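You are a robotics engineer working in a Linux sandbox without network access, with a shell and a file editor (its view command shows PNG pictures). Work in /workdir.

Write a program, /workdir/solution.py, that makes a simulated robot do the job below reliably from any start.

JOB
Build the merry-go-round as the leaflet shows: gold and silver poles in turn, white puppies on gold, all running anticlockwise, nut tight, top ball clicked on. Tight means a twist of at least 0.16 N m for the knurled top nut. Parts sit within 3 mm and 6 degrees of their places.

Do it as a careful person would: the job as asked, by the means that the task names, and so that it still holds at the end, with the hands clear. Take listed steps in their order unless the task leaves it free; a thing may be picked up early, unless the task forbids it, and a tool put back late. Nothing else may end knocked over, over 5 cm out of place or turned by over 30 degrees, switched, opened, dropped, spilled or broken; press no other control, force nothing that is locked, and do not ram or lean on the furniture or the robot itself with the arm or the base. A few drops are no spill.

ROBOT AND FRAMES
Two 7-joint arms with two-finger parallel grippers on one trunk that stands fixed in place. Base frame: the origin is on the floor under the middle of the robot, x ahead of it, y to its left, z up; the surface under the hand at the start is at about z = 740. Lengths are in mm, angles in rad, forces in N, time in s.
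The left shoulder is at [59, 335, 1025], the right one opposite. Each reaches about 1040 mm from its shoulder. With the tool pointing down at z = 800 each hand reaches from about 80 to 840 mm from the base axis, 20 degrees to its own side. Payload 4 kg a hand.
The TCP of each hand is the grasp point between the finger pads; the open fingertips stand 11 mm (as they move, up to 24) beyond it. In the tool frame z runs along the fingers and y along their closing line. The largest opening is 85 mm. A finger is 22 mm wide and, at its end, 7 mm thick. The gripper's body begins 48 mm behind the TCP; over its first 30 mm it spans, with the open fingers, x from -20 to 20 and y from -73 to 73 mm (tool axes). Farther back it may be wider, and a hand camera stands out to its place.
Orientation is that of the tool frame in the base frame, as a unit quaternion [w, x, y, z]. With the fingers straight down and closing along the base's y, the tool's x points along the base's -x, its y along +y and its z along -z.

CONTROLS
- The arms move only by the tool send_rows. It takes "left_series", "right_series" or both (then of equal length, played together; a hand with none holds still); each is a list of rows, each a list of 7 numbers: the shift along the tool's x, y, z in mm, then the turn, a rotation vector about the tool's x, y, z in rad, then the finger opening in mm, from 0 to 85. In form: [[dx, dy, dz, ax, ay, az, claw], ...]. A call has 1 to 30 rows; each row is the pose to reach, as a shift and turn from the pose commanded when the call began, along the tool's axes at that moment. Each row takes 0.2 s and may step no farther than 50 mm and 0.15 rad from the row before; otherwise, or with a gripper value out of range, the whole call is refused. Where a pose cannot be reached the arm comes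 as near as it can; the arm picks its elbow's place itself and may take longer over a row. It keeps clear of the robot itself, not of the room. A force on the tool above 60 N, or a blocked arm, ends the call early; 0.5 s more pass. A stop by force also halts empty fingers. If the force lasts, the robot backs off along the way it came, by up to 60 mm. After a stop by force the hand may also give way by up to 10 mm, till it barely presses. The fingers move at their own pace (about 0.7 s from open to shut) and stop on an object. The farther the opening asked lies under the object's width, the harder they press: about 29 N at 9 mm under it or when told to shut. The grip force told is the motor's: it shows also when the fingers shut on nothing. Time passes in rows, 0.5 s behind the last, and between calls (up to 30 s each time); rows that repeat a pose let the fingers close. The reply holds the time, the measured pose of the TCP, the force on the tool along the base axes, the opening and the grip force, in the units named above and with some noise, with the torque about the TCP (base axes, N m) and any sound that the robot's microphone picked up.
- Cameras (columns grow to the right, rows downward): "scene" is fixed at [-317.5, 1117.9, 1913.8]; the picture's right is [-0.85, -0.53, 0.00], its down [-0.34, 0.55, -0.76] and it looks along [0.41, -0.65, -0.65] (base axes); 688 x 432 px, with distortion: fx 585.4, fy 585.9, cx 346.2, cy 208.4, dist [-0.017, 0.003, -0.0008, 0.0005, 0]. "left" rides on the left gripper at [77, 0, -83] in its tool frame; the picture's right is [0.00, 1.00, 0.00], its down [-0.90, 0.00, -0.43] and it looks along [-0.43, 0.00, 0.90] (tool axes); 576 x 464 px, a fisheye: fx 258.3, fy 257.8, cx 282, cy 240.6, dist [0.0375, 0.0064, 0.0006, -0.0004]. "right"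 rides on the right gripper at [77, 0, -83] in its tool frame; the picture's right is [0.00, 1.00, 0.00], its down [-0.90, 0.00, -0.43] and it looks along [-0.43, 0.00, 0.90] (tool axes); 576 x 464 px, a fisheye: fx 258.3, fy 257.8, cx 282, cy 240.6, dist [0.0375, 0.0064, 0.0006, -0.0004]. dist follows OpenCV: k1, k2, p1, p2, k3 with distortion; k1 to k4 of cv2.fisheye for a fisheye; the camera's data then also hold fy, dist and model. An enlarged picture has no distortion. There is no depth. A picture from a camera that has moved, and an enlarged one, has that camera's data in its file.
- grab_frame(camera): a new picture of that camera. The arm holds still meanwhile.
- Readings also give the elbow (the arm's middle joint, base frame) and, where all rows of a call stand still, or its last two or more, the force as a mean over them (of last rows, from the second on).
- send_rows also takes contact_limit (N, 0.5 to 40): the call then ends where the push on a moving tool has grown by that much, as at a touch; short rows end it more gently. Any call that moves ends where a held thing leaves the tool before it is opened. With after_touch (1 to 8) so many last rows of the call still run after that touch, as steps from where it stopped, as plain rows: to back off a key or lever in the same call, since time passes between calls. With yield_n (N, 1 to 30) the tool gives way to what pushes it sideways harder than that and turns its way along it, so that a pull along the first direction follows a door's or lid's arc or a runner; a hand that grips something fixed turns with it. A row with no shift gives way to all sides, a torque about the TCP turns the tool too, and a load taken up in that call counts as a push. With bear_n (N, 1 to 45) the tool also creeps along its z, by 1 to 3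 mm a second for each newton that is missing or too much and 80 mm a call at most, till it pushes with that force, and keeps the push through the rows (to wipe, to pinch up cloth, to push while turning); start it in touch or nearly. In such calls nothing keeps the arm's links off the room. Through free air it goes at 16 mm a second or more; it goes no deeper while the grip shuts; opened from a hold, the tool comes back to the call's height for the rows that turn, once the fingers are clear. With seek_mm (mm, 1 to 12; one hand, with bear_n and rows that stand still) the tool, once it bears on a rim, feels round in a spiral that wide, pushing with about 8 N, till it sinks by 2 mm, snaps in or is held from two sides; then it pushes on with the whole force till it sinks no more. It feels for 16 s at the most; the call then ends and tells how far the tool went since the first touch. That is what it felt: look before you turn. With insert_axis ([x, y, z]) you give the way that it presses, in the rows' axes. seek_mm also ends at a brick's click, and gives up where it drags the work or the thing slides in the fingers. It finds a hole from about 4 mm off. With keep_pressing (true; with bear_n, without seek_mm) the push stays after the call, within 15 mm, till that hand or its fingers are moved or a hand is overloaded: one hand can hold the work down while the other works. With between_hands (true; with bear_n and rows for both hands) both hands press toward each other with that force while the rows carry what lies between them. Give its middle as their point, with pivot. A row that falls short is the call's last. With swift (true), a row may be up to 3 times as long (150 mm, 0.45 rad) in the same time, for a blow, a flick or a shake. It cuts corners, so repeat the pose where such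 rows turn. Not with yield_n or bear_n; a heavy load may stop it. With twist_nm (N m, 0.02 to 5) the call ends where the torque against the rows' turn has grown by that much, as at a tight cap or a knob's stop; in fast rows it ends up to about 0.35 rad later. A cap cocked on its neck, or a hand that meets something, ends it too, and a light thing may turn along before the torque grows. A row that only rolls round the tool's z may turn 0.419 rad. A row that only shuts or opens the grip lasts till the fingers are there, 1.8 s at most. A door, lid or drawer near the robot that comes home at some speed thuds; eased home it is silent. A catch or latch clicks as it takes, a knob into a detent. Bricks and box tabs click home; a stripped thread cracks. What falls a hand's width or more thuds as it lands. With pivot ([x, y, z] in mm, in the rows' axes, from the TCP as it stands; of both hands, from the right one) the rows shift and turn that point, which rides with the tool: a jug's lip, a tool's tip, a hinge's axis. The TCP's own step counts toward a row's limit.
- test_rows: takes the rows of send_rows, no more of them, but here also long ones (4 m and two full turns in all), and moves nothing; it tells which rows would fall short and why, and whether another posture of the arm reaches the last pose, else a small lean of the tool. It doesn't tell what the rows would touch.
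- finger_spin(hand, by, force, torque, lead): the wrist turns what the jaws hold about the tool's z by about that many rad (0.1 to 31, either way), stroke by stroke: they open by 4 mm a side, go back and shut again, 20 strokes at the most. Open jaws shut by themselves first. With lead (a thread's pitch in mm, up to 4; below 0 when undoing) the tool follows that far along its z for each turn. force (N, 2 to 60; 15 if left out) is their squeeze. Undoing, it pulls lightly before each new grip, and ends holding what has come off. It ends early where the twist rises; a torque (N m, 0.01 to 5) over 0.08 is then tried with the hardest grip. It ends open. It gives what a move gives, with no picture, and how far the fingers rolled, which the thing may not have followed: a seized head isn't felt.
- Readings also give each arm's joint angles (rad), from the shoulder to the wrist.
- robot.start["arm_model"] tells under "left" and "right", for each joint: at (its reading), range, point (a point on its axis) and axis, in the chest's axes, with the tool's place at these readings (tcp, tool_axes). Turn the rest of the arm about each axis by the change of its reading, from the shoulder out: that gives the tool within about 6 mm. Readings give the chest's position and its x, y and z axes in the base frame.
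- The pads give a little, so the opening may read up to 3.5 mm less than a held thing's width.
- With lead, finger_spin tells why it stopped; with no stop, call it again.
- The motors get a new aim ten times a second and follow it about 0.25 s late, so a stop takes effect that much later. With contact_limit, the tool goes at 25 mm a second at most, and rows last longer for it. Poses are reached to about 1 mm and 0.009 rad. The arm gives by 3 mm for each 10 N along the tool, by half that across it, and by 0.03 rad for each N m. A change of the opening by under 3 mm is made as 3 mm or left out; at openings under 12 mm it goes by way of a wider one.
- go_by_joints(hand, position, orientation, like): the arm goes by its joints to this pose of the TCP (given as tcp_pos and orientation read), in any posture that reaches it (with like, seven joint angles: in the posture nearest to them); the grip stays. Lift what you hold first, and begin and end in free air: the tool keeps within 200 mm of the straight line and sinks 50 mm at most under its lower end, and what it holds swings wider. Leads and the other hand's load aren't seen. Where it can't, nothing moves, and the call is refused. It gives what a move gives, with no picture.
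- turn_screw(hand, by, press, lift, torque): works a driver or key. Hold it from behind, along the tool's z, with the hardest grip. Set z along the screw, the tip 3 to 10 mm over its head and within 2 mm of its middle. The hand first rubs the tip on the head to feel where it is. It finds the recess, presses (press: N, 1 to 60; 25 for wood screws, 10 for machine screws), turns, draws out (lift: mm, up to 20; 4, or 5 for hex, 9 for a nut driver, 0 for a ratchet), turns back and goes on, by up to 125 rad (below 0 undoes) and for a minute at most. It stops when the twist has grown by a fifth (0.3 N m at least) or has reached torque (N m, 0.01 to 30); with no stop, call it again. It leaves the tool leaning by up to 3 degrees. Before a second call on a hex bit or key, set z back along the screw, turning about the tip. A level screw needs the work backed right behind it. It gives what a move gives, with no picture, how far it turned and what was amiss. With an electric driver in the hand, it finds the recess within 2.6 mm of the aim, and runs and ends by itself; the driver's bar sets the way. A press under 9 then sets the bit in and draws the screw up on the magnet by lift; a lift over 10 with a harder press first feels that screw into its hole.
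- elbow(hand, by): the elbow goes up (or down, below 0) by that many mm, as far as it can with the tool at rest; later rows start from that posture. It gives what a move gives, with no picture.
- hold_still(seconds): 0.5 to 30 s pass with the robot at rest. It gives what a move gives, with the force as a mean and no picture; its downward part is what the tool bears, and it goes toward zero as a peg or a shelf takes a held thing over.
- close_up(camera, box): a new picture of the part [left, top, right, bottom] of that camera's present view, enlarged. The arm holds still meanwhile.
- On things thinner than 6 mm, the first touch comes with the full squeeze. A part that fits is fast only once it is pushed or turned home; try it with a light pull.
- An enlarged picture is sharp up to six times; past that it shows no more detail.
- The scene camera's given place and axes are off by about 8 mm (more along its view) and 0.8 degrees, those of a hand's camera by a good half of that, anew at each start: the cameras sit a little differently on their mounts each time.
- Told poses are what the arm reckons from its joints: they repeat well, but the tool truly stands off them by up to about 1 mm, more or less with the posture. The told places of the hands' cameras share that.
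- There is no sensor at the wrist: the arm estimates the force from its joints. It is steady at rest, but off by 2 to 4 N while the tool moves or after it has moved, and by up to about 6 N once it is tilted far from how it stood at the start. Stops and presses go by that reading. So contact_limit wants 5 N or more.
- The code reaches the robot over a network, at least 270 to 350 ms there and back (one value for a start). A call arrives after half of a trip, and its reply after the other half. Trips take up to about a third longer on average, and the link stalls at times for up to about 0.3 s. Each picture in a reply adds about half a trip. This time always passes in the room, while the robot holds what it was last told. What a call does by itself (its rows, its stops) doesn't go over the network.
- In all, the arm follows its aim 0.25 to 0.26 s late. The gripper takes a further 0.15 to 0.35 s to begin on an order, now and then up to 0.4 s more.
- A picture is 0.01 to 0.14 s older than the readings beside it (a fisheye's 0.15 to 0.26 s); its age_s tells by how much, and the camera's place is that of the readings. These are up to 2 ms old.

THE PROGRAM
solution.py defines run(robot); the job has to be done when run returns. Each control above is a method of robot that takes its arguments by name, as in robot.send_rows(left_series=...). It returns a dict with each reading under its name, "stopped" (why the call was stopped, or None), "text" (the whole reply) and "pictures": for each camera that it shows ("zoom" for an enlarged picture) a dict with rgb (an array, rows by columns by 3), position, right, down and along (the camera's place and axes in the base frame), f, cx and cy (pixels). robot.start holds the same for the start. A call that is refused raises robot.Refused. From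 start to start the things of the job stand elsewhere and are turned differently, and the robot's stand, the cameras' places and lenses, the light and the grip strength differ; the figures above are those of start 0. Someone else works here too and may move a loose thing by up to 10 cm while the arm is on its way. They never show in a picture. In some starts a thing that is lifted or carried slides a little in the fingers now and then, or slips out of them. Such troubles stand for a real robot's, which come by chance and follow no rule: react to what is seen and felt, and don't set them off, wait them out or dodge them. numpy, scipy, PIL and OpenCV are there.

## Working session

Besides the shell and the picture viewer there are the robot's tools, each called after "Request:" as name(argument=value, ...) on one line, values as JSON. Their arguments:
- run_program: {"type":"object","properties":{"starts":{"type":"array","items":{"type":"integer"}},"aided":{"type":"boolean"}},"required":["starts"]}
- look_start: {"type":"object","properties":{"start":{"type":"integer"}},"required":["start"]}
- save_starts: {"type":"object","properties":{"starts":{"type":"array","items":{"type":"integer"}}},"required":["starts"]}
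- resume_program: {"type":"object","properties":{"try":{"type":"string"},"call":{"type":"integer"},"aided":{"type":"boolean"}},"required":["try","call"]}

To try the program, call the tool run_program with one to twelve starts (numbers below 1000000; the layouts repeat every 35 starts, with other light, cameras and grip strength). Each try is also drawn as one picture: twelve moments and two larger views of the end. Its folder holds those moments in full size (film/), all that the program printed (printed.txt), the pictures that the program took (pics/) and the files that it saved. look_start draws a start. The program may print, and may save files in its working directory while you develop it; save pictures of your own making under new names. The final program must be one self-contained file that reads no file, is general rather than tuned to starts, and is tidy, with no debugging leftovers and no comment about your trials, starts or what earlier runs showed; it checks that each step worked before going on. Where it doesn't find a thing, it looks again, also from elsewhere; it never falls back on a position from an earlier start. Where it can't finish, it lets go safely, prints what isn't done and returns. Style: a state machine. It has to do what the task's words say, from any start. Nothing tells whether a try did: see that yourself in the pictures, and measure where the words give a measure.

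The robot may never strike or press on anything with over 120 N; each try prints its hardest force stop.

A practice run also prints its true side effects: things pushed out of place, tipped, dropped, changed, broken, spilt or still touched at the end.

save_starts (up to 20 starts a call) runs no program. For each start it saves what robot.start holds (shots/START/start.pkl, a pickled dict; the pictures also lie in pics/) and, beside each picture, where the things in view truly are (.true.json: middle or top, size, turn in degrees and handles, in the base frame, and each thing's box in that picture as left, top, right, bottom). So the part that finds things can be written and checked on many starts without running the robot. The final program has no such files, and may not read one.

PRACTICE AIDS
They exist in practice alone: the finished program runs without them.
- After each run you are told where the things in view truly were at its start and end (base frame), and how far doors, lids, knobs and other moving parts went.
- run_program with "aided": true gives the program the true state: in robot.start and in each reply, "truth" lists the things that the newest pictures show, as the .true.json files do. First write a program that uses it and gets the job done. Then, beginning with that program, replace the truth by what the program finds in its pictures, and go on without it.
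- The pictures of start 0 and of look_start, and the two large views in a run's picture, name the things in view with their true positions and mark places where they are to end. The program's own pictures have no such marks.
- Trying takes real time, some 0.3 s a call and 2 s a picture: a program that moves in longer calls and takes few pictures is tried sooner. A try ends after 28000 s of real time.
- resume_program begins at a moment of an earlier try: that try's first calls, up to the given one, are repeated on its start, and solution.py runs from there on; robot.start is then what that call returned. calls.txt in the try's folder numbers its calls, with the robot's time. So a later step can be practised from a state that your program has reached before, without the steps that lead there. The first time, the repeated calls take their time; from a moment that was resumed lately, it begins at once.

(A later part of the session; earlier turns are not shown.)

```bash
cd /workdir/dev; cat src/50_hand.py
```

```text
# ---------------------------------------------------------------- hands

SWING_ROOM, ABOVE_ALL = 22.0, 1165.0


class Stuck(Exception):
    """A step could not be carried out as planned."""


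class Unseen(Stuck):
    """There is no place from which the camera would see a thing well."""


class Scene:
    """What is known of the things on the table. `slack` is how much of the usual distance to them may be given up."""

    def __init__(self):
        self.things, self.hands, self.table, self.snapped, self.slack = [], [], None, False, 0.0

    def solids(self, but=()):
        return [(thing.shape, thing.T) for thing in self.things if thing.T is not None and thing not in but]

    def riders(self, carrier):
        return [thing for thing in self.things if thing.rides_on(carrier)]

    def within_reach(self, point):
        return any(np.linalg.norm((point - hand.arm.shoulder)[:2]) < 740 for hand in self.hands)

    def inside_table(self, point):
        return cv2.pointPolygonTest(self.table, (float(point[0]), float(point[1])), True)

    def floor(self, points, but=()):
        """The height at which a thing would come to lie under each of these points."""
        decks = [thing.T[2, 3] + thing.kind.deck(*np.moveaxis(carry(inverse(thing.T), points)[..., :2], -1, 0))
                 for thing in self.things if thing.kind.deck and thing.T is not None and thing not in but]
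        return np.max([np.full(points.shape[:-1], TABLE), *decks], axis=0)

    def floors(self, place, reach, but):
        """The heights that the floor has within this reach of the place."""
        heights = self.floor(place + reach * np.array([0 * X, X, -X, Y, -Y]), but)
        return [height for k, height in enumerate(heights) if (np.abs(heights[:k] - height) > 6).all()]

    def spare_places(self, part):
        """Places on the table that are free for the part, the roomiest and handiest first."""
        taken = np.concatenate([carry(T, shape.skin[::5, 0]) for shape, T in self.solids([part])])[:, :2]
        size, merits = part.shape.radius, []
        for place in (np.array([x, y, TABLE]) for x in range(240, 700, 20) for y in range(-560, 561, 20)):
            room = min(np.linalg.norm(taken - place[:2], axis=1).min() - size, 2 * self.inside_table(place) - 1.5 * size)
            if room > 10:
                merits.append((min(room, 90) - 0.1 * np.hypot(place[0] - 430, abs(place[1]) - 200), place))
        places = [place for _, place in sorted(merits, key=lambda entry: -entry[0])]
        while places:
            yield places[0]
            places = [place for place in places if np.linalg.norm(place - places[0]) > 70]

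    def clearance(self, points, margins, but=()):
        """The least distance of the points from the table and the things, beyond their margins."""
        least = (points[:, 2] - TABLE - margins).min()
        low, high = points.min(0), points.max(0)
        for shape, T in self.solids(but):
            middle = carry(T, shape.middle)
            if np.linalg.norm(middle - np.clip(middle, low, high)) < shape.radius + 30:
                local = carry(inverse(T), points)
                near = (np.abs(local - shape.middle) < shape.half + 30 + margins[:, None]).all(1)
                if near.any():
                    least = min(least, (shape.distance(local[near]) - margins[near]).min())
        return min(least, 30)

    def gap(self, shape, T, but):
        """How far a shape with this pose is from touching anything; below zero if it would cut into something."""
        return self.clearance(carry(T, shape.skin[:, 0]), np.zeros(len(shape.skin)), but)


def between(start, end, share):
    swing = rotvec(start[:3, :3].T @ end[:3, :3])
    return pose(start[:3, 3] + share * (end[:3, 3] - start[:3, 3]), start[:3, :3] @ turn(swing, share))


def steps_between(start, end, length, angle):
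    return max(1, int(np.ceil(max(np.linalg.norm(end[:3, 3] - start[:3, 3]) / length,
                                  np.linalg.norm(rotvec(start[:3, :3].T @ end[:3, :3])) / angle))))


def raised(T, level):
    return shifted(T, Z * max(0.0, level - T[2, 3]))


class Hand:
    """One arm with its gripper and camera. It holds `load`, whose pose in the tool frame is `grip`."""

    def __init__(self, robot, side, scene):
        self.robot, self.side, self.scene = robot, side, scene
        start = robot.start
        self.arm = Arm(start['arm_model'][side], pose(start['chest position'], orthonormal(np.transpose(start['chest axes']))))
        self.fisheye = start['pictures'][side]
        self.green = table_colour(self.fisheye['rgb'])
        self.lens, self.claw, self.load, self.grip, self.held_width = LENS, 85.0, None, None, 0.0
        self.lost, self.dice = False, np.random.default_rng(0)
        self.read(start)

    def read(self, reply):
        w, x, y, z = reply[self.side + '_orientation']
        self.T = pose(reply[self.side + '_tcp_pos'], Rotation.from_quat([x, y, z, w]).as_matrix())
        self.angles = np.array(reply[self.side + '_joint angles'])
        self.width, self.force = reply[self.side + '_width'], np.array(reply[self.side + '_contact_force'])
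        self.scene.snapped |= 'snap' in str(reply.get('heard'))
        if self.load and (self.width < self.held_width - 2.5 or 'left the tool' in (reply['stopped'] or '')):
            self.lost = True
            raise Stuck(f'the {self.unload().kind.name} slipped out of the fingers')
        return reply

    def unload(self):
        """Takes note that the load is no longer held, and gives it."""
        part, self.load = self.load, None
        part.put(self.T @ self.grip)
        return part

    def row(self, T):
        step = inverse(self.T) @ T
        return [*step[:3, 3].tolist(), *rotvec(step[:3, :3]).tolist(), float(self.claw)]

    def send(self, rows, **options):
        return self.read(self.robot.send_rows(**{self.side + '_series': rows}, **options))

    def glide(self, goal, step=45.0, settle=2, **options):
        """Moves the tool straight to the goal; tells why it stopped short, if it did."""
        while True:
            count = steps_between(self.T, goal, step, 0.14)
            rows = [self.row(between(self.T, goal, k / count)) for k in range(1, count + 1)]
            last = count + settle <= 30
            stopped = self.send(rows + rows[-1:] * settle if last else rows[:25], **options)['stopped']
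            if stopped or last:
                return stopped

    def set_claw(self, opening):
        self.claw = float(np.clip(opening, 0, 85))
        self.send([self.row(self.T)] * 2)

    def open_by(self, gap):
        self.set_claw(max(self.width, 6) + gap)

    def press_home(self):
        """Pushes down ever harder, till what is under the fingers snaps in."""
        rest, top = self.force[2], self.T[2, 3]
        while not self.scene.snapped and self.force[2] - rest < 48 and top - self.T[2, 3] < 14:
            self.send([self.row(shifted(self.T, -1.5 * Z))] * 2)

    def reaches(self, poses):
        return 'short' not in self.robot.test_rows(**{self.side + '_series': [self.row(T) for T in poses]})['text']

    def bodies(self, T):
        held = [(self.load.shape, T @ self.grip)] if self.load else []
        return [(gripper(round(min(self.width, 85))), T)] + held

    def surface(self, T):
        return np.concatenate([carry(place, shape.skin[::3, 0]) for shape, place in self.bodies(T)])

    def apart(self, points):
        """How far the points are from the other arm."""
        other = next(hand for hand in self.scene.hands if hand is not self)
        corners = [other.arm.shoulder - 250 * Z, *other.arm.forward(other.angles)[1], other.T[:3, 3]]
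        limbs = np.concatenate([np.linspace(start, end, 6) for start, end in itertools.pairwise(corners)])
        return np.linalg.norm(points[::10, None] - limbs, axis=2).min() - 110

    def room(self, T, joints=None):
        """How far the hand, its load and its forearm would be from everything else."""
        points = self.surface(T)
        margins = np.zeros(len(points))
        if joints is not None:
            points = np.concatenate([points, np.linspace(joints[1], joints[2], 12)])
            margins = np.concatenate([margins, np.full(12, 48.0)])
        return min(self.apart(points), self.scene.clearance(points, margins))

    def line_room(self, start, end):
        count = steps_between(start, end, 12, 0.1)
        return min(self.room(between(start, end, k / count)) for k in range(1, count + 1))

    def can_hold(self, poses):
        """Whether the arm can take the first pose well apart from the other arm, and go on from it to the others."""
        return np.isfinite(self.arm.posture(poses)[1]) and self.apart(self.surface(poses[0])) > SWING_ROOM

    def swing_is_free(self, first, last):
        count = int(np.abs(last - first).max() / 0.06) + 2
        path = [self.arm.forward(angles) for angles in np.linspace(first, last, count)]
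        places = np.array([T[:3, 3] for T, _ in path])
        if (np.linalg.norm(places - np.linspace(places[0], places[-1], count), axis=1).max() > 170
                or places[:, 2].min() < min(places[0, 2], places[-1, 2]) - 40):
            return False
        return all(self.room(T, joints) > SWING_ROOM for T, joints in path)

    def swing(self, goal, angles, splits=2):
        """Goes by the joints to the goal; in halves, if the robot finds no way at one go."""
        x, y, z, w = Rotation.from_matrix(goal[:3, :3]).as_quat().tolist()
        try:
            self.read(self.robot.go_by_joints(hand=self.side, position=goal[:3, 3].tolist(), orientation=[w, x, y, z],
                                              like=angles.tolist()))
        except self.robot.Refused:
            if not splits:
                raise Stuck(f'the {self.side} arm finds no way') from None
            halfway = (self.angles + angles) / 2
            self.swing(self.arm.forward(halfway)[0], halfway, splits - 1)
            self.swing(goal, angles, splits - 1)

    def unflip(self):
        """Leaves a posture with the wrist bent backward; only rows take the wrist through its straight position."""
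        bends = [np.r_[self.angles[:4], 0, bend, self.angles[6]] for bend in np.linspace(-0.4, 0.6, 11)]
        self.swing(self.arm.forward(bends[0])[0], bends[0])
        self.send([self.row(self.arm.forward(angles)[0]) for angles in bends])
        if self.angles[5] < 0:
            raise Stuck(f'the {self.side} wrist stays bent backward')

    def rise(self, least, step):
        """Goes straight up by this much or more, till the hand and its load are in the clear."""
        height = least
        while height < 230 and self.room(shifted(self.T, Z * height)) < 9:
            height += 10
        while height > 10 and not self.can_hold([shifted(self.T, Z * height)]):
            height -= 10
        if self.glide(shifted(self.T, Z * height), step):
            raise Stuck(f'the {self.side} hand is caught')

    def gates(self, T, then=()):
        """For ever higher levels, a pose over T up to there that the arm can get to from T in a straight line.

        Where the arm is too short for that or the other one is in the way, the pose is drawn in toward the shoulder.
        """
        least, gate = min(2, self.room(T) - 1), T
        inward = unit((self.arm.shoulder - T[:3, 3]) * [1, 1, 0])
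        for level in np.arange(780, 1240, 30):
            for back in (0, 40, 90, 160) if level > T[2, 3] else ():
                higher = shifted(raised(T, level), back * inward)
                if self.can_hold([higher, T, *then]):
                    if self.line_room(T if back else gate, higher) > least:
                        gate = higher
                    break
            yield gate

    def route(self, first, last, detours):
        """Postures that lead freely from the first to the last, straight or by way of one more; or None."""
        if self.swing_is_free(first, last):
            return [last]
        steepest = max(-0.5, *(self.arm.forward(angles)[0][2, 2] + 0.1 for angles in (first, last)))
        for spread in np.linspace(0.1, 0.5, detours):
            via = (first + last) / 2 + spread * self.dice.normal(size=7) * [1, 1, 0.6, 1, 0.6, 1, 0]
            T, joints = self.arm.forward(via)
            if ((via > self.arm.low + 0.15) & (via < self.arm.high - 0.15)).all() and T[2, 2] < steepest and joints[1, 2] > 1080:
                if self.room(T, joints) > 28 and self.swing_is_free(first, via) and self.swing_is_free(via, last):
                    return [via, last]
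        return None

    def travel(self, goal, then=()):
        """Takes the tool through free air to the goal, in a posture from which it can go on to `then`.

        It takes the lowest free way; far above all things, the choice of the way may be left to the robot.
        """
        angles, strain = self.arm.posture([goal, *then], self.angles)
        if not np.isfinite(strain):
            raise Stuck(f'the {self.side} arm does not reach there')
        margin = min(10, self.room(self.T) - 1, self.room(goal) - 1)
        if (np.abs(angles - self.angles).max() < 0.8 and self.line_room(self.T, goal) > margin
                and self.reaches([goal, *then])):
            return self.arrive(goal)
        tried = None
        for detours in (0, 25):
            for start, end in zip(self.gates(self.T), self.gates(goal, then)):
                if tried == (start[2, 3], end[2, 3]) or min(self.room(start), self.room(end)) < SWING_ROOM:
                    continue
                tried = start[2, 3], end[2, 3]
                last = self.arm.posture([end, goal, *then], self.angles)[0]
                if not self.route(self.arm.nearest(start, self.angles), last, detours):
                    continue
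                if start[2, 3] > self.T[2, 3]:
                    self.glide(start, settle=0)
                route = self.route(self.angles, last, 4 * detours)
                if route:
                    for via in route[:-1]:
                        self.swing(self.arm.forward(via)[0], via)
                    self.swing(end, last)
                    return self.arrive(goal)
        if min(start[2, 3], end[2, 3]) < ABOVE_ALL:
            raise Stuck(f'the {self.side} arm has no free way')
        self.glide(start, settle=0)
        if self.angles[5] < 0:
            self.unflip()
            return self.travel(goal, then)
        self.swing(end, self.arm.posture([end, goal, *then], self.angles)[0], 0)
        return self.arrive(goal)

    def arrive(self, goal):
        stopped = self.glide(goal)
        if stopped or np.linalg.norm(self.T[:3, 3] - goal[:3, 3]) > 7:
            raise Stuck(f'the {self.side} arm did not arrive: {stopped}')

    def survey(self):
        return View(self.robot.grab_frame(camera=self.side)['pictures'][self.side], self)

    def look(self, point, radius):
        """An enlarged picture of the ball of this radius round the point."""
        local = carry(inverse(self.T @ self.lens), point)
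        size = np.array(self.fisheye['rgb'].shape[1::-1])
        half = np.clip(self.fisheye['f'] * radius / np.linalg.norm(local), 48, 200)
        middle = np.clip(pixels(self.fisheye, local), half, size - half)
        box = np.round([*(middle - half), *(middle + half)]).astype(int).tolist()
        return View(self.robot.close_up(camera=self.side, box=box)['pictures']['zoom'], self)
```

```bash
cd /workdir/dev; cat src/55_find.py src/60_plan.py
```

```text
# ---------------------------------------------------------------- finding

def grid(pace):
    return np.meshgrid(np.arange(100, 1000, pace), np.arange(-700, 700, pace), indexing='ij')


def best_views(views, point, count):
    """The views that look down on the point most steeply."""
    usable = [view for view in views if view.sees(point[None], [])[0]]
    return sorted(usable, key=lambda view: np.linalg.norm((view.eye - point)[:2]))[:count]


def mosaic(views, points, colour, solids):
    """How much of a colour the views agree to see at these points, apart from that of known things."""
    votes, looks = np.zeros(points.shape[:-1]), np.full(points.shape[:-1], 0.02)
    for view in views:
        heed = view.frames(points) * unit(view.eye - points)[..., 2] ** 8
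        votes += heed * view.sample(view.unexplained(colour, solids), points)
        looks += heed
    return votes / looks


def table_outline(views):
    """The corners of the rectangle that the green mat fills."""
    x, y = grid(8)
    green = mosaic(views, np.stack([x, y, np.full(x.shape, TABLE)], -1), GREEN, []) > 0.6
    green = cv2.morphologyEx(green.astype(np.uint8), cv2.MORPH_OPEN, np.ones((3, 3))) > 0
    return cv2.boxPoints(cv2.minAreaRect(np.float32(np.c_[x[green], y[green]])))


def blobs(views, kind, scene, but, level):
    """Places on the table where the kind's colour stands out in a patch of about its size, the clearest first."""
    size = np.sort(kind.shape.half)[1]
    pace = np.clip(size / 4, 3, 12)
    x, y = grid(pace)
    floor = scene.floor(np.stack([x, y, np.full(x.shape, TABLE)], -1), but) if level is None else np.full(x.shape, level)
    points = np.stack([x, y, floor + min(kind.shape.middle[2] + kind.shape.half[2], 25)], -1)
    seen = mosaic(views, points, kind.colour, scene.solids(but))
    patch = cv2.GaussianBlur(seen, (0, 0), 0.5 * size / pace) - 0.8 * cv2.GaussianBlur(seen, (0, 0), 1.3 * size / pace)
    peaks = (patch == cv2.dilate(patch, np.ones((5, 5)))) & (patch > 0.03)
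    peaks = [(height, place) for height, place in zip(patch[peaks], points[peaks])
             if scene.inside_table(place) > 0 and (size > 50 or scene.within_reach(place))]
    peaks.sort(key=lambda peak: -peak[0])
    return [place for height, place in peaks[:8 if size < 50 else 3] if height > 0.25 * peaks[0][0]]


def resting(shape, rests, place, floors):
    """The poses in which a thing may rest on one of these floors with its middle over the place."""
    return [shifted(rest, [*(place - carry(rest, shape.middle))[:2], floor]) for rest in rests for floor in floors]


def sightings(views, thing, scene, but, level=None):
    """Poses in which the thing may lie, on this level if it is known, the likeliest first with their likeness."""
    shape, solids = thing.shape, scene.solids(but)
    size = np.sort(shape.half)[1]
    pace, found = np.clip(size / 8, 2, 8), []
    for place in blobs(views, thing.kind, scene, but, level):
        near = best_views(views, place, 3 if size < 50 else 5)
        for floor in (scene.floors(place, 20, but) if level is None else [level]) if near else ():
            start = scan(near, shape, resting(shape, thing.kind.usual_rests, place, [floor]), max(0.7 * size, 12), pace, solids)[1]
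            T, quality = fit(near, shape, start, [5, 5, 3, 0.005, 0.005, 0.1], solids, 1.5 * pace)
            T = raised(T, start[2, 3])
            borne = level is not None or np.abs(scene.floors(carry(T, shape.middle), 6, but) - floor).min() < 7
            plausible = borne and (size > 50 or scene.gap(shape, T, but) > -7)
            found.append((scan(near, shape, [T], 2, 2, solids)[0] * (0.5 + 0.5 * quality) * (1 if plausible else 0.35), T))
    return sorted(found, key=lambda sighting: -sighting[0])


def presence(views, thing, scene):
    """How much the views look as if the thing were where it is thought to be."""
    if thing.T is None:
        return 0.0
    near = best_views(views, thing.middle, 3)
    return scan(near, thing.shape, [thing.T], 2, 2, scene.solids(scene.riders(thing)))[0] if near else 1.0


def find(views, things, scene, level=None):
    """Puts things where pictures from high above show them, the clearest first; a pose known so far is favoured."""
    but, options = [rider for thing in things for rider in scene.riders(thing)], []
    taken = {twin: twin.middle[:2] for twin in scene.things
             if twin not in but and twin.T is not None and any(twin.kind is thing.kind for thing in things)}
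    for thing in things:
        poses = [(1.5 * presence(views, thing, scene) + 0.08, thing.T)] if thing.T is not None else []
        for likeness, T in poses + [sighting for sighting in sightings(views, thing, scene, but, level) if sighting[0] > 0.04]:
            place = carry(T, thing.shape.middle)[:2]
            options.append((likeness * 0.4 ** sum(np.linalg.norm(place - miss[:2]) < 15 for miss in thing.misses), thing, T, place))
    for _, thing, T, place in sorted(options, key=lambda option: -option[0]):
        if thing not in taken and all(np.linalg.norm(place - other) > 18 for other in taken.values()):
            taken[thing] = place
            if thing.T is None or not np.allclose(T, thing.T):
                thing.put(T)


def about(T, point, R):
    """The pose T, turned by R about a point of its own frame."""
    centre = carry(T, point)
    return pose(centre - R @ centre, R) @ T


def best_of(fits):
    return max(fits, key=lambda found: found.quality)


def with_neck(views, T, solids):
    """The fit of the top ball whose globe is about where T has it; its neck is sought where red shows beside that."""
    ways = [z * Z + np.sqrt(1 - z * z) * flat(2.4 * k) for k, z in enumerate(steps(-1, 1, 0.005))]
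    starts = [about(T, GLOBE, least_turn(T[:3, 2], way)) for way in ways]
    necks, merit = np.array([carry(start, NECK.skin[::3, 0]) for start in starts]), 0
    for view in views:
        beside = np.linalg.norm(np.cross(carry(T, GLOBE) - view.eye, unit(necks - view.eye)), axis=-1) > 14
        merit += (beside * view.sample(view.unexplained(RED, solids) + view.colours[RED] - 1, necks)).sum(1)
    return best_of(fit(views, BALL.shape, starts[k], [1, 1, 1, 0.2, 0.2, 0.2], solids, 3, pivot=GLOBE) for k in np.argsort(-merit)[:3])


def propped(views, thing, floors, solids):
    """Likely poses of a thing that leans on others: the best of all attitudes are varied to find better ones."""
    shape, dice = thing.shape, np.random.default_rng(len(thing.misses))

    def ranked(starts, reach, pace):
        return sorted((scan(views, shape, [T], reach, pace, solids) for T in starts), key=lambda found: -found[0])[:14]

    attitudes = Rotation.random(700 // len(floors), dice).as_matrix()
    best = ranked(resting(shape, [standing(shape, R) for R in attitudes], thing.middle, floors), *((32, 4) if shape.radius < 60 else (48, 8)))
    for spread in (0.2, 0.13, 0.08):
        varied = [shifted(about(T, shape.middle, turn(dice.normal(size=3), spread)), 20 * spread * dice.normal(0.3) * Z)
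                  for _, T in best for _ in range(9)]
        best = ranked([T for _, T in best] + varied, 6, 2)
    return [T for _, T in best[:7]]


def measured(views, thing, scene):
    """The pose of a loose thing from close views; it is first sought as it lay, then at rest near there, then in any pose."""
    shape, solids = thing.shape, scene.solids(scene.riders(thing))

    def rated(T, lean, reach):
        T, quality = fit(views, shape, T, [3, 3, 3, lean, lean, 0.1], solids, reach)
        shown = np.mean([likeness(view, shape, T, np.zeros((1, 3)), solids, 1)[1] for view in views])
        borne = 1 - 0.25 * ramp(abs(scene.gap(shape, T, scene.riders(thing))), 6, 9)
        return Fit(T, float(quality * borne * ramp(shown, 0.1, 0.35) * ramp(scan(views, shape, [T], 1, 1, solids)[0], 0.05, 0.2)))

    def settled(start):
        free = rated(rated(start, 0.001, 3).T, 0.15, 2.5)
        if thing.kind is BALL:
            return rated(with_neck(views, free.T, solids).T, 0.15, 1.5)
        slope = angle_between(free.T[:3, 2], Z)
        rest = min((angle_between(rest[:3, 2], Z) for rest in thing.kind.rests), key=lambda angle: abs(angle - slope))
        if abs(rest - slope) > 0.12 or thing.kind in (GOLD_POLE, SILVER_POLE):
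            return free
        level = rated(about(free.T, shape.middle, turn(unit(np.cross(Z, free.T[:3, 2])), rest - slope)), 0.001, 1.5)
        return level if level.quality > free.quality - 0.05 else free

    def leaning(start):
        T = fit(views, shape, start, [4, 4, 4, 0.2, 0.2, 0.2], solids, max(4, shape.radius / 8)).T
        if thing.kind is TURNTABLE:
            face_up = T if T[2, 2] > 0 else T @ overturned(3)
            T = scan(views, shape, [face_up @ spin for spin in spins(15, np.pi / 3)], 0, 1, solids)[1]
        return rated(rated(T, 0.15, 2.5).T, 0.15, 1.5)

    best = settled(thing.T)
    if best.quality < SURE:
        turns = [about(thing.T, shape.middle, turn(Z, angle)) for angle in (0, 0.12, -0.12, np.pi)]
        best = best_of([best] + [settled(scan(views, shape, starts, 6, 1, solids)[1]) for starts in (turns[:1], turns[1:])])
    if best.quality < GOOD + 0.05:
        starts = resting(shape, thing.kind.rests, thing.middle, scene.floors(thing.middle, 12, [thing]))
        starts += [about(shifted(starts[0], 8 * Z), shape.middle, turn(flat(angle), lean))
                   for angle in np.arange(8) * np.pi / 4 for lean in (0.2, 0.45)]
        ranked = sorted((scan(views, shape, [T], 16, 2, solids) for T in starts), key=lambda found: -found[0])
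        best = best_of([best] + [settled(T) for _, T in ranked[:5]])
    if best.quality < GOOD and thing.misses:
        best = best_of([best, *map(leaning, propped(views, thing, scene.floors(thing.middle, 25, [thing]), solids))])
    if thing.kind is NUT:
        neck_down, neck_up = sorted((best, settled(best.T @ overturned(8))), key=lambda found: found.T[2, 2], reverse=True)
        best = neck_up if neck_up.quality > neck_down.quality - 0.08 else neck_down
    return best


def located(views, shape, starts, reach, doubt, solids, **options):
    """The pose of a part of the merry-go-round, which lies near one of the starts, most likely the first."""
    return best_of(fit(views, shape, T, doubt, solids, 3, **options)
                   for T in (starts[0], scan(views, shape, starts, reach, 1, solids)[1]))


def leanings(upright):
    """Poses that a pole may have within the play of its socket, the upright one first."""
    return [upright] + [about(upright, 5 * Z, turn(upright[:3, :3] @ [a, b, 0], 0.03))
                        for a, b in itertools.product(range(-2, 3), repeat=2) if a or b]


def in_fingers(view, shape, grip, pivot, solids):
    """The pose of a held part, which may have slid down and swung between the pads; the ball may also have rolled."""
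    closing, expected = view.tool[:3, 1], view.tool @ grip
    level = unit(np.cross(closing, Z))
    axes = np.column_stack([level, closing, np.cross(level, closing)])

    def settled(sag, swing, roll, loose):
        start = about(shifted(expected, -sag * Z), pivot, turn(closing, swing) @ turn(level, roll))
        T, quality = fit([view], shape, start, [0.4, 0.8, 0.6 * loose, 0.01 + abs(roll) / 4, 0.015 * loose, 0.01], solids, 1 + loose / 2, axes, pivot)
        return Fit(T, quality - 0.03 * (loose > 1) - 0.3 * np.hypot(swing, roll))

    best = settled(0, 0, 0, 1)
    swings = (0,) if best.quality > GOOD else (0, 0.07, -0.07, 0.16, -0.16)
    rolls = (0, 0.2, -0.2) if shape is BALL.shape else (0,)
    for sags in np.arange(0, 25, 2.5).reshape(2, -1):
        best = best_of([best] + [settled(*slip, 3) for slip in itertools.product(sags, swings, rolls)])
        if best.quality > GOOD + 0.05 and np.linalg.norm(carry(best.T, pivot) - carry(expected, pivot)) < 6:
            break
    return best
# ---------------------------------------------------------------- planning

HOVER, WAITING = 11.0, np.array([300, 460, 1085.0])
Pick = namedtuple('Pick', 'hand style flip grip tool opening cost')


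def upward(T, height):
    """Poses from T up to this height over it, closer together at first."""
    return [shifted(T, Z * h) for h in (0, 5, 12, 22, 36, 60, 100, 150) if h < height] + [shifted(T, Z * height)]


@functools.cache
def guarded(opening):
    """The surface points of the fingers and of the rest of the hand, with the distance that each is to keep."""
    points = gripper(opening).skin[:, 0]
    behind = fingertip(opening) - points[:, 2]
    margins = np.interp(behind, [0, 4, 12, 30, 120], [-0.7, 1, 1, 2, 6])
    return [(points[part], margins[part]) for part in (behind < 40, behind >= 40)]


def crowding(scene, opening, poses, but=(), slack=0.0):
    """A cost that grows as the gripper comes nearer to things along these poses; infinite if too near."""
    rooms = []
    for T in poses:
        rooms.append([scene.clearance(carry(T, points), margins, but) for points, margins in guarded(round(opening))])
        if min(rooms[-1]) < -slack:
            return np.inf
    fingers, body = np.transpose(rooms)
    return 2.5 * np.exp(-fingers[1:].min(initial=30) / 2) + 2 * np.exp(-body.min() / 5)


def approach_height(thing):
    return 2 * min(thing.shape.radius, 25) + 5


def pick_cost(scene, thing, style, tool):
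    """The best opening for taking the thing with the tool at this pose, and what its narrowness costs."""
    if not np.isfinite(crowding(scene, style.width, [tool], [thing])):
        return np.inf, None
    for extra, cost in ((14, 0), (10, 0.3), (6, 1.0)):
        cost += crowding(scene, style.width + extra, upward(tool, approach_height(thing)))
        if np.isfinite(cost):
            return cost, style.width + extra
    return np.inf, None


def place_cost(scene, thing, width, seat, tool, entry, slack):
    """The best opening for letting go with the tool at this pose, and what narrowness and a blocked view cost."""
    path = upward(tool, entry + HOVER)
    down = crowding(scene, width, path, [thing], slack)
    sight = np.linspace(carry(path[-1], LENS[:3, 3]), carry(seat, thing.shape.middle) + Z * (entry + HOVER), 24)
    blind = 4.0 * (scene.clearance(sight, np.zeros(len(sight)), [thing]) < 7)
    for extra, cost in ((10, 0), (6, 0.5)) if np.isfinite(down) else ():
        cost += blind + max(down, crowding(scene, width + extra, path, [thing], slack))
        if np.isfinite(cost):
            return cost, width + extra
    return np.inf, None


def strain(hand, tool, height):
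    """How hard it is for the arm to come down to this pose; it keeps out of the place where the other one waits."""
    apart = np.linalg.norm((carry(tool, [0 * Z, -300 * Z]) - WAITING * [1, -hand.arm.side, 1])[:, :2], axis=1).min() - 200
    if apart < 0 or tool[2, 2] > 0.05:
        return np.inf
    return hand.arm.posture([shifted(tool, Z * height), tool], hand.angles)[1] + 2 * np.exp(-apart / 25)


def distrust(thing, tool):
    """What it costs to grip in a way like those that have failed."""
    likeness = sum(np.exp(-np.linalg.norm((tool - T)[:3, 3]) / 25) * ([0, 4, 3] @ (tool[:3, :3] * T[:3, :3]).sum(0) ** 16) for T in thing.fumbles)
    return likeness if likeness < 16 else np.inf


def cheapest(options, cost_of):
    """The best of options that each start with a lower bound of their cost; cost_of gives the rest of it."""
    best = (np.inf, None, None)
    for bound, *option in sorted(options, key=lambda option: option[0]):
        if bound >= best[0] - 0.2 or not np.isfinite(bound):
            break
        cost, detail = cost_of(*option)
        if bound + cost < best[0]:
            best = (bound + cost, option, detail)
    return best


Place = namedtuple('Place', 'seat opening cost')


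def plan_place(hand, thing, width, grip, seat, entry):
    """The best way for the hand to put a part that it holds so into its seat, or None."""
    options, slack = [], hand.scene.slack + 1.2 * bool(hand.load)
    for turned in (seat @ spin for spin in thing.kind.seatings):
        tool = turned @ inverse(grip)
        options.append((strain(hand, tool, entry + HOVER + 15), turned, tool))
    cost, option, opening = cheapest(options, lambda *poses: place_cost(hand.scene, thing, width, *poses, entry, slack))
    return Place(option[0], opening, cost) if option else None


def plan_pick(hands, thing, grips, then=lambda *_: 0.0):
    """The best way to take the thing; `then` gives the cost of going on with a hand, style and grip."""
    options = []
    for hand, style, flip, side in itertools.product(hands, grips, thing.kind.flips, thing.kind.sides):
        tool = thing.T @ flip @ side @ inverse(style.grip)
        if tool[2, 2] < -0.45:
            cost = style.cost - hand.arm.side * tool[1, 3] / 250 + 3 * abs(tool[2, 1]) + distrust(thing, tool)
            options.append((cost + strain(hand, tool, approach_height(thing)), hand, style, flip, side, tool))
    onward = {}

    def cost_of(hand, style, flip, side, tool):
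        key = hand, id(style), id(side) if len(thing.kind.seatings) < len(thing.kind.sides) else None
        if key not in onward:
            onward[key] = then(hand, style, style.grip @ inverse(side))
        if not np.isfinite(onward[key]):
            return np.inf, None
        cost, opening = pick_cost(hand.scene, thing, style, tool)
        return cost + onward[key], opening

    cost, option, opening = cheapest(options, cost_of)
    if not option:
        return None
    hand, style, flip, side, tool = option
    return Pick(hand, style, flip, style.grip @ inverse(side), tool, opening, cost)


def any_grips(scene, thing):
    """Grips for a part in an awkward place or pose; they are tried wherever two of its faces lie opposite."""
    dice, (points, normals), up = np.random.default_rng(0), thing.shape.skin.transpose(1, 0, 2), thing.T[2, :3]
    grips = []
    for k in dice.choice(np.flatnonzero(np.abs(normals @ up) < 0.72), 4000):
        closing, (tilt, across, depth) = normals[k], dice.uniform([-1.05, -10, 2], [1.05, 10, 9])
        approach = turn(closing, tilt) @ unit(closing * (closing @ up) - up)
        from_contact = inverse(pose(points[k], np.column_stack([np.cross(closing, approach), closing, approach])))
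        local = carry(from_contact, points)
        x, y, z = local[(np.abs(local[:, 0] + across) < 11) & (local[:, 2] < depth)].T
        width = -y.min()
        if y.max() < 0.6 and 4 < width < 70 and np.hypot(x, z)[y < 0.6 - width].min() < 1.5 + 0.15 * width:
            point = points[k] - width / 2 * closing
            style = Style(width, point, pose([across, width / 2, fingertip(width) - depth]) @ from_contact,
                          np.linalg.norm(point - points.mean(0)) / 8 + abs(across) / 8 + 5 / depth)
            if np.isfinite(pick_cost(scene, thing, style, thing.T @ inverse(style.grip))[0]):
                grips.append(style)
                if len(grips) == 60:
                    break
    return grips


def ways_out(scene, thing):
    """Level shifts that bring a hemmed-in part more into the open, the best first."""
    points = carry(thing.T, thing.shape.skin[::3, 0])
    bottom = points[:, 2].min() + 2
    body = points[points[:, 2] > bottom]
    walls = np.concatenate([carry(T, shape.skin[:, 0]) for shape, T in scene.solids([thing])])
    walls, ways = KDTree(walls[walls[:, 2] > bottom, :2]), []
    for way in map(flat, np.arange(24) * np.pi / 12):
        rubbing = 0.0
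        for length in range(10, 101, 10):
            shift = length * way
            rubbing = max(rubbing, -scene.clearance(body + shift, np.zeros(len(body)), [thing]))
            if scene.inside_table(thing.middle + shift) > 50:
                ways.append((min(walls.query((body + shift)[:, :2])[0].mean(), 45) - 3 * rubbing - 0.05 * length, shift))
    present = walls.query(body[:, :2])[0].mean()
    return [shift for merit, shift in sorted(ways, key=lambda entry: -entry[0]) if merit > present - 6]


def plan_drag(hands, thing):
    """A hand, a pose in which its shut fingertips press on the part, and a shift that draws the part free; or None."""
    scene, dice, presses = hands[0].scene, np.random.default_rng(len(thing.misses)), []
    points, normals = thing.shape.skin.transpose(1, 0, 2)
    tops = carry(thing.T, points[normals @ thing.T[2, :3] > 0.8])
    tops = tops[tops[:, 2] > np.median(tops[:, 2]) - 2]
    corners = np.array([(x, y, fingertip(0)) for x in (-9.5, 9.5) for y in (-6, 6)])
    for top, (yaw, side, lean) in zip(dice.choice(tops, 900), dice.uniform(0, [2 * np.pi, 2 * np.pi, 1], (900, 3))):
        R = turn(flat(side), lean) @ tool_axes(yaw)
        tool = pose(top - min(corners @ R.T, key=lambda corner: corner[2]), R)
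        if len(presses) < 80 and np.isfinite(crowding(scene, 0, upward(tool, 100), [thing])):
            presses += [(strain(hand, tool, 40) + 2 * lean + np.linalg.norm(top - thing.middle) / 12, hand, tool) for hand in hands]
    presses = sorted((press for press in presses if np.isfinite(press[0])), key=lambda press: press[0])
    for shift, (_, hand, tool) in itertools.product(ways_out(scene, thing)[:60], presses):
        path = [shifted(tool, share * shift) for share in np.linspace(0.1, 1, 10)]
        if np.isfinite(crowding(scene, 0, path + upward(path[-1], 100), [thing]) + hand.arm.posture([tool, path[-1]])[1]):
            return hand, tool, shift
    return None


def viewpoint(point, R, distance, sideways, downward):
    """The tool pose at which the camera sees the point in a given part of its picture."""
    sight = R @ LENS[:3, :3] @ unit([np.tan(sideways), np.tan(downward), 1])
    return pose(point - distance * sight - R @ LENS[:3, 3], R)


def plan_views(hand, shape, T, focus, radius, R, but):
    """Two tool poses with this orientation that show the shape round the focus from well apart, or None."""
    scene, point, nearest = hand.scene, carry(T, focus), max(155, 3 * radius)
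    solids, options = scene.solids(but), []
    for scale, sideways, downward in itertools.product((1, 1.3, 1.7), (-0.5, 0, 0.5), (-0.6, -0.3, 0, 0.2)):
        tool = viewpoint(point, R, scale * nearest, sideways, downward)
        eye = carry(tool, LENS[:3, 3])
        if unit(eye - point)[2] < 0.3 or hand.arm.posture([tool])[1] > 2.5 or hand.room(tool) < 27:
            continue
        edges = carry(T, shape.contour(carry(inverse(T), eye), 60, lambda p: np.linalg.norm(p - focus, axis=1) < radius)[0])
        seen = np.ones(len(edges), bool)
        for body, place in hand.bodies(tool) + solids:
            seen[seen] = ~body.hides(carry(inverse(place), edges[seen]), carry(inverse(place), eye))
        if len(edges) and seen.mean() > 0.4:
            options.append((seen.mean() ** 2 / scale, eye - point, tool))
    pairs = [(a[0] * b[0] * np.sin(min(angle_between(a[1], b[1]), 0.95)) ** 2, a[2], b[2])
             for a, b in itertools.combinations(options, 2) if angle_between(a[1], b[1]) > 0.45]
    if not pairs:
        return None
    return sorted(max(pairs, key=lambda pair: pair[0])[1:], key=lambda tool: np.linalg.norm(tool[:3, 3] - hand.T[:3, 3]))
```

```bash
cd /workdir/dev; sed -n 1,380p src/70_job.py
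```

```text
# ---------------------------------------------------------------- the job

Step = namedtuple('Step', 'state part carrier seat entry grips', defaults=[0.0, None])
PATIENCE, PITCH = 9, 1.25
FEELERS = [0 * X] + [radius * flat(angle) for radius, count in ((2.4, 6), (4.6, 12)) for angle in np.arange(count) * 2 * np.pi / count]
TWISTS = [(16, 0.25)] * 3 + [(4, 0.25)] + [(6, 0.19)] * 2
LOOKOUTS = [(np.pi, 0.35, [(520, 390), (520, 130), (270, 130), (270, 390)]),
            (2.2, 0.2, [(560, 270), (420, 520), (400, 270), (420, 0), (220, 260)]),
            (4.1, 0.2, [(540, 450), (540, 60), (330, -30), (330, 230), (260, 480)])]


class Job:
    """The state machine. Each state is a method that returns the next state.

    survey -> calibrate -> take_stock -> next_step, which starts one of these until it comes to finish:
        choose -> aim -> inspect -> grasp -> insert -> release -> check -> done   (to build a part in)
        review <-> straighten, then done                                          (before the canopy)
        screw -> check -> done                                                    (the nut)
        look_under, which may call for unscrew and take_off and a new review      (before the ball)
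    The top ball goes from release to click, and then to check. A part that is hemmed in goes from choose to drag.
    A state that gets stuck leads to recover -> search, and in the end to give_up.
    """

    def __init__(self, robot):
        self.robot, self.scene = robot, Scene()
        self.scene.hands = self.hands = [Hand(robot, side, self.scene) for side in ('left', 'right')]
        self.leaflet, self.pole_tray, self.puppy_tray, self.base, self.turntable, self.canopy = self.large = [
            Thing(kind) for kind in (LEAFLET, POLE_TRAY, PUPPY_TRAY, BASE, TURNTABLE, CANOPY)]
        ring, drum, spacer, ball, nut, bead = self.small = [Thing(kind) for kind in (RING, DRUM, SPACER, BALL, NUT, BEAD)]
        self.poles = [Thing(kind) for kind in (GOLD_POLE, SILVER_POLE) * 3]
        self.puppies = [Thing(kind) for kind in (WHITE_PUPPY, BROWN_PUPPY) * 3]
        self.scene.things = self.large + self.small + self.poles + self.puppies

        def on_rod(part, height, state=self.choose):
            return Step(state, part, self.base, pose(height * Z), ROD_TOP - height)

        poles = [Step(self.choose, pole, self.turntable, socket, 14) for pole, socket in zip(self.poles, SOCKETS)]
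        puppies = [Step(self.choose, puppy, pole, pose((collar - 7) * Z, turn(Z, np.pi / 2)), POLE_TOP - collar)
                   for puppy, pole, collar in zip(self.puppies, self.poles, (46, 27) * 3)]
        top = [on_rod(self.turntable, 33, self.review), on_rod(self.canopy, 128), on_rod(bead, 176), on_rod(nut, 201),
               on_rod(nut, 192.5, self.screw), on_rod(self.turntable, 33, self.look_under)]
        self.steps = [on_rod(ring, 24), on_rod(self.turntable, 33), on_rod(drum, 60), on_rod(spacer, 104),
                      *poles, *puppies[::2], *puppies[1::2], *top, on_rod(ball, 205)]
        self.rework = [on_rod(nut, 201, self.unscrew), *[step._replace(state=self.take_off) for step in top[3:0:-1]], *top]
        self.hand, self.uncalibrated, self.views, self.crooked = self.hands[0], list(self.hands), [], []
        self.pick = self.place = self.origin = self.leaning = self.inspected = None
        self.setbacks = self.passes = self.rounds = self.reworks = 0

    @property
    def step(self):
        return self.steps[0]

    @property
    def part(self):
        return self.step.part

    @property
    def seat(self):
        return self.step.carrier.T @ self.step.seat if self.step.carrier else self.step.seat

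    @property
    def face(self):
        """The topmost wide part of the merry-go-round."""
        return [thing for thing in (self.base, self.turntable, self.canopy) if thing.rides_on(self.base)][-1]

    @property
    def demand(self):
        """The quality that a fit must have; it is eased as long as a step keeps failing."""
        return max(FAIR, GOOD - 0.04 * self.setbacks)

    def run(self):
        state = self.survey
        while state:
            state = self.enter(state)

    def enter(self, state):
        try:
            return state()
        except (Stuck, self.robot.Refused) as trouble:
            print(f'{state.__name__}: {trouble}')
            if state in (self.give_up, self.finish):
                return None
            self.setbacks += 1
            return self.recover if self.setbacks < PATIENCE + 2 else self.give_up

    # -- helpers

    def park(self, hand):
        """Takes a hand to its own side; with a load it stays low."""
        if hand.arm.side * hand.T[1, 3] < 380 or (hand.T[2, 3] < 980 and not hand.load):
            places, R = ([(450, 460, z) for z in range(850, 1050, 30)], hand.T[:3, :3]) if hand.load else ([WAITING], tool_axes(0))
            for x, y, z in places:
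                poses = [pose([x, hand.arm.side * y, z], turn(Z, yaw) @ R) for yaw in np.arange(24) * np.pi / 12]
                postures = [hand.arm.posture([T], hand.angles) for T in poses]
                best = poses[np.argmin([np.abs(angles - hand.angles).max() + 0.3 * effort for angles, effort in postures])]
                if hand.room(best) > SWING_ROOM:
                    break
            hand.travel(best)

    def nearest_hand(self, thing):
        return max(self.hands, key=lambda hand: hand.arm.side * thing.T[1, 3])

    def use(self, hand):
        """Makes this the working hand, with the other one out of its way."""
        self.park(self.hands[hand is self.hands[0]])
        self.hand = hand

    def look_round(self):
        """Pictures of the table from high above, taken by the empty hands, each time from other places."""
        yaw, tilt, places = LOOKOUTS[self.rounds % len(LOOKOUTS)]
        self.rounds, self.views = self.rounds + 1, []
        free = [hand for hand in self.hands if not hand.load]
        for hand in free:
            self.use(hand)
            for x, y in places + [(480, -90), (300, -110)] * (len(free) == 1):
                T = pose([x, hand.arm.side * y, 1085], tool_axes(yaw, tilt))
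                if np.isfinite(hand.arm.posture([T])[1]) and hand.room(T) > SWING_ROOM:
                    with contextlib.suppress(Stuck):
                        hand.travel(T)
                    self.views.append(hand.survey())

    def two_views(self, shape, T, focus, radius, tool, but, tilts=(0, -0.4)):
        """Close pictures from two sides, taken with the tool turned as it will work if that can be."""
        hand = self.hand
        yaw = heading(tool[:3, 1]) - np.pi / 2
        swings = np.roll([0, 0.8, -0.8, 1.6, -1.6, 2.4, -2.4, np.pi], -(self.setbacks // 2))
        turned = [turn(Z, swing) @ tool[:3, :3] for swing in swings if hand.load]
        for R in [tool[:3, :3]] * (self.setbacks < 2) + turned + [tool_axes(yaw + swing, tilt) for swing in swings for tilt in tilts]:
            poses = plan_views(hand, shape, T, focus, radius, R, but)
            if poses:
                views = []
                for at in poses:
                    hand.travel(at, [tool] if np.isfinite(hand.arm.posture([at, tool])[1]) else [])
                    views.append(hand.look(carry(T, focus), radius))
                return views
        raise Unseen('there is no clear view')

    def views_of(self, part, tool):
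        """Close pictures of a part, wider ones if it was missed; if it seems to be hidden, of its place all the same."""
        sight = part.shape, part.T, part.shape.middle, part.shape.radius + (35 if part.misses else 10), tool
        with contextlib.suppress(Unseen):
            return self.two_views(*sight, [part])
        return self.two_views(*sight, self.scene.things)

    @staticmethod
    def missed(thing):
        thing.misses.append(thing.middle)
        return Stuck(f'the {thing.kind.name} is not where it was')

    # -- getting to know the table

    def survey(self):
        for hand in self.hands:
            hand.glide(raised(hand.T, 1085), settle=0)
        self.look_round()
        self.scene.table = table_outline(self.views)
        for thing in self.large:
            level = TABLE if thing in self.large[:4] else None
            side = {self.pole_tray: -1, self.puppy_tray: 1}.get(thing, 0)
            found = [T for likeness, T in sightings(self.views, thing, self.scene, [thing], level) if likeness > 0.1 and side * T[1, 3] >= 0]
            if found:
                thing.put(found[0])
        for thing in self.large:
            if thing.T is None:
                raise Stuck(f'the {thing.kind.name} is not to be seen')
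        return self.calibrate

    def calibrate(self):
        """Finds how a camera truly sits on its hand, from pictures of the base from all round."""
        hand, base = self.uncalibrated[-1], self.base
        self.use(hand)
        point, poses = base.middle, []
        sights = itertools.cycle([(0.3, 300, -0.35, -0.1), (-0.25, 330, 0.35, -0.5), (0.0, 390, 0, 0.1), (0.45, 310, 0.3, 0.0)])
        for yaw in np.arange(8) * np.pi / 4 + 0.3 * self.setbacks:
            for tilt, *sight in itertools.islice(sights, 4):
                T = viewpoint(point, tool_axes(yaw, tilt), *sight)
                angles, effort = hand.arm.posture([T])
                if effort < 2.5 and T[2, 3] > 900 and hand.room(T) > 29:
                    poses.append((angles[6], T))
                    break
        views = []
        for _, T in sorted(poses, key=lambda entry: entry[0]):
            hand.travel(T)
            views.append(hand.look(point, base.shape.radius + 16))
        T, quality = calibrate(views, base.shape, pose([*point[:2], TABLE]), self.scene.solids([base]))
        if quality < self.demand - 0.05:
            hand.lens = LENS
            raise Stuck(f'the {hand.side} camera could not be calibrated')
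        base.put(T)
        self.uncalibrated.pop()
        return self.calibrate if self.uncalibrated else self.take_stock

    def take_stock(self):
        for thing in self.large:
            near = best_views(self.views, thing.middle, 5)
            thing.put(fit(near, thing.shape, thing.T, [5, 5, 2, 0.002, 0.002, 0.05], self.scene.solids([thing]), 8).T)
        for tray, holders, parts in ((self.pole_tray, POLE_HOLDERS, self.poles), (self.puppy_tray, CRADLES, self.puppies)):
            for part, holder in zip(parts, holders):
                part.put(tray.T @ holder, tray)
        self.sort_by_colour()
        find(self.views, self.small, self.scene)
        self.setbacks = 0
        return self.next_step

    def sort_by_colour(self):
        """Tells gold from silver and white from brown among the parts that wait on their trays."""
        for tray, parts in ((self.pole_tray, self.poles), (self.puppy_tray, self.puppies)):
            waiting = [part for part in parts[::2] + parts[1::2] if part.carrier is tray]
            seen = [(best_views(self.views, part.middle, 3), part.T) for part in waiting]
            if all(views for views, _ in seen):
                seen.sort(key=lambda entry: -scan(entry[0], parts[0].shape, [entry[1]], 3, 1, self.scene.solids(parts))[0])
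                for part, (_, T) in zip(waiting, seen):
                    part.shift_to(T)

    # -- building a part in

    def next_step(self):
        if self.steps and not self.step.carrier:
            self.steps.pop(0)
        return self.step.state if self.steps else self.finish

    def plan(self, hands, step):
        def placing(hand, style, grip):
            seat = step.carrier.T @ step.seat if step.carrier else step.seat
            place = plan_place(hand, step.part, style.width, grip, seat, step.entry)
            return place.cost if place else np.inf
        return plan_pick(hands, step.part, step.grips or step.part.grips, placing)

    def asides(self, part, rests):
        """Steps that set a part down at free places of the table in some of these rest poses."""
        for place in itertools.islice(self.scene.spare_places(part), 5):
            for k in (thin_out(len(rests), 6)[:5] + self.passes) % len(rests):
                yield Step(self.choose, part, None, shifted(rests[k], place - [*carry(rests[k], part.shape.middle)[:2], 0]))

    def feasible(self, steps, grips=None):
        return next((step for step in (step._replace(grips=grips) for step in steps) if self.plan(self.hands, step)), None)

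    def relay(self, grips):
        """A step that sets the part down with one of these grips, best so that it can go to its seat from there; or None."""
        part = self.part
        if not plan_pick(self.hands, part, grips):
            return None
        for rests in part.kind.stances[::-1 if part in self.poles else 1]:
            helpful = []
            for aside in self.asides(part, rests):
                with part.supposed(aside.seat):
                    if onward := self.plan(self.hands, self.step):
                        helpful.append((onward.cost + 0.05 * len(helpful), aside))
            if aside := self.feasible((aside for _, aside in sorted(helpful, key=lambda entry: entry[0])), grips):
                return aside
        as_it_lies = [[shifted(spin @ standing(part.shape, part.T[:3, :3]), lift * Z) for spin in spins(12)] for lift in (0, 8)]
        half_righted = [rests for rests in part.kind.stances if part in self.puppies and rests[0][2, 2] > part.T[2, 2] + 0.5]
        return self.feasible((aside for rests in (*half_righted, part.like_rests, *as_it_lies) for aside in self.asides(part, rests)), grips)

    def making_room(self):
        """A step that takes away a neighbour that hems the part in; or None."""
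        part = self.part
        for other in self.small if not plan_pick(self.hands, part, part.grips) else ():
            if other is not part and other.T is not None and other.carrier is not self.base and np.linalg.norm(other.middle - part.middle) < 80:
                with other.supposed(None):
                    helps = plan_pick(self.hands, part, part.grips)
                if helps and (aside := self.feasible(self.asides(other, other.like_rests))):
                    return aside
        return None

    def choose(self):
        """Plans how the part gets to its seat: straight, or else by way of a free place on the table."""
        part = self.part
        if part.T is None:
            raise Stuck(f'the {part.kind.name} is not to be seen')
        self.passes += 1
        if self.passes > 2 * PATIENCE:
            return self.give_up
        self.scene.slack = min(0.4 * (self.passes - 1), 0.8)
        sure = self.inspected is not None and np.allclose(self.inspected, part.middle)
        self.pick = self.plan(self.hands, self.step)
        aside = not self.pick and (self.relay(part.grips) or self.making_room() or (sure and self.relay(any_grips(self.scene, part))))
        if aside:
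            self.steps.insert(0, aside)
            self.pick = self.plan(self.hands, aside)
        if sure and not self.pick:
            return self.drag
        in_the_way = np.linalg.norm(self.part.middle - carry(self.seat, self.part.shape.middle)) < 20
        return self.aim if self.pick and not in_the_way else self.inspect

    def drag(self):
        """Draws a part that cannot be gripped into the open."""
        part, self.inspected = self.part, None
        plan = part.shape.radius < 60 and plan_drag(self.hands, part)
        if not plan:
            part.misses.append(part.middle)
            raise Stuck(f'the {part.kind.name} cannot be gripped')
        hand, tool, shift = plan
        self.use(hand)
        hand.claw = 0
        hand.travel(shifted(tool, 40 * Z), [tool, shifted(tool, shift)])
        self.descend(shifted(tool, 3 * Z))
        hand.glide(shifted(tool, -1.5 * Z), 1.5)
        hand.glide(shifted(hand.T, shift), 5, 0, contact_limit=12)
        part.put(shifted(part.T, (hand.T - tool)[:3, 3] * [1, 1, 0]))
        hand.rise(40, 10)
        return self.next_step

    def aim(self):
        """Measures where the part is to go."""
        self.use(self.pick.hand)
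        hand, step, carrier = self.hand, self.step, self.step.carrier
        grip = hand.grip if hand.load else self.pick.grip
        place = plan_place(hand, self.part, self.pick.style.width, grip, self.seat, step.entry)
        tool = shifted(place.seat @ inverse(grip), Z * (step.entry + HOVER)) if place else hand.T
        if carrier is self.base:
            self.measure_rod(self.two_views(ROD_TIP, carrier.T, (ROD_TOP - 10) * Z, 26, tool, [carrier]))
        elif carrier is self.turntable:
            self.measure_turntable(self.two_views(carrier.shape, carrier.T, step.seat[:3, 3] + 10 * Z, 35, tool, [carrier]))
        elif carrier:
            views = self.views_of(carrier, tool)
            self.measure_turntable(views)
            self.leaning, quality = self.on_turntable(views, carrier)
            if quality < self.demand:
                raise Stuck(f'the {carrier.kind.name} does not stand in its socket')
        return self.insert if hand.load else self.inspect

    def measure_rod(self, views):
        T, quality = located(views, ROD_TIP, [self.base.T], 5, [2, 2, 2, 0.001, 0.001, 0.001], self.scene.solids([self.base]))
        if quality < self.demand - 0.05:
            raise self.missed(self.base)
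        self.base.put(T)
        self.base.misses.clear()

    def measure_turntable(self, views):
        table = self.turntable
        T, quality = located(views, table.shape, [table.T @ skew for skew in skews(28, 2)], 2, [1.5, 1.5, 1.5, 0.01, 0.01, 0.05],
                             self.scene.solids([table]))
        if quality < self.demand - 0.1:
            raise self.missed(table)
        swing = angle_between(T[:3, 0], table.T[:3, 0])
        table.shift_to(T)
        if swing > 0.26:
            raise self.missed(table)
        table.misses.clear()

    def on_turntable(self, views, part, rise=2):
        """The fit of a built-in pole or puppy, which may lean and turn within the play of the socket."""
        pole = part if part in self.poles else part.carrier
        offset = inverse(pole.T) @ part.T
        starts = [T @ offset for T in leanings(pole.T)] + [part.T @ skew for skew in skews(12, 4) if part is not pole]
        return located(views, part.shape, starts, 0, [0.4, 0.4, rise, 0.04, 0.04, 0.003 if part is pole else 0.06],
                       self.scene.solids([part]), pivot=carry(inverse(offset), 5 * Z))

    def inspect(self):
        """Measures where the part lies; this may also show a grip where none was found before."""
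        part = self.part
        self.use(self.pick.hand if self.pick else self.nearest_hand(part))
        T, quality = measured(self.views_of(part, self.pick.tool if self.pick else pose(part.middle, tool_axes(0))), part, self.scene)
        if quality < self.demand:
            if part.rides_on(self.base):
                part.put(part.T)
            raise self.missed(part)
        part.shift_to(self.squared(T) if part in self.poles else T)
        part.misses.clear()
        self.inspected = part.middle
        if self.step.carrier and self.is_seated(T):
            return self.click if part.kind is BALL else self.done
        self.pick = self.pick and self.plan([self.hand], self.step)
        return self.grasp if self.pick else self.next_step

    def squared(self, T):
        """A pole's pose; in a holder of the tray it is turned as the holder is, so that the grip cannot wedge it there."""
        if all(np.linalg.norm((self.pole_tray.T @ holder - T)[:3, 3]) > 8 for holder in POLE_HOLDERS) or T[2, 2] < 0.98:
            return T
        return T @ pose(R=turn(Z, wrap(heading(self.pole_tray.T[:3, 0]) - heading(T[:3, 0]), np.pi / 2)))

    def grasp(self):
        hand, part, (_, style, flip, _, tool, opening, _) = self.hand, self.part, self.pick
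        hand.claw = opening
        hand.travel(shifted(tool, Z * approach_height(part)), [tool])
        view = hand.look(part.middle, min(part.shape.radius + 8, 70))
        if fit([view], part.shape, part.T, [0.3, 0.3, 0.3, 0.002, 0.002, 0.005], self.scene.solids([part]), 1.2).quality < self.demand - 0.05:
            raise Stuck(f'the {part.kind.name} does not lie as it was measured')
        part.fumbles.append(tool)
```

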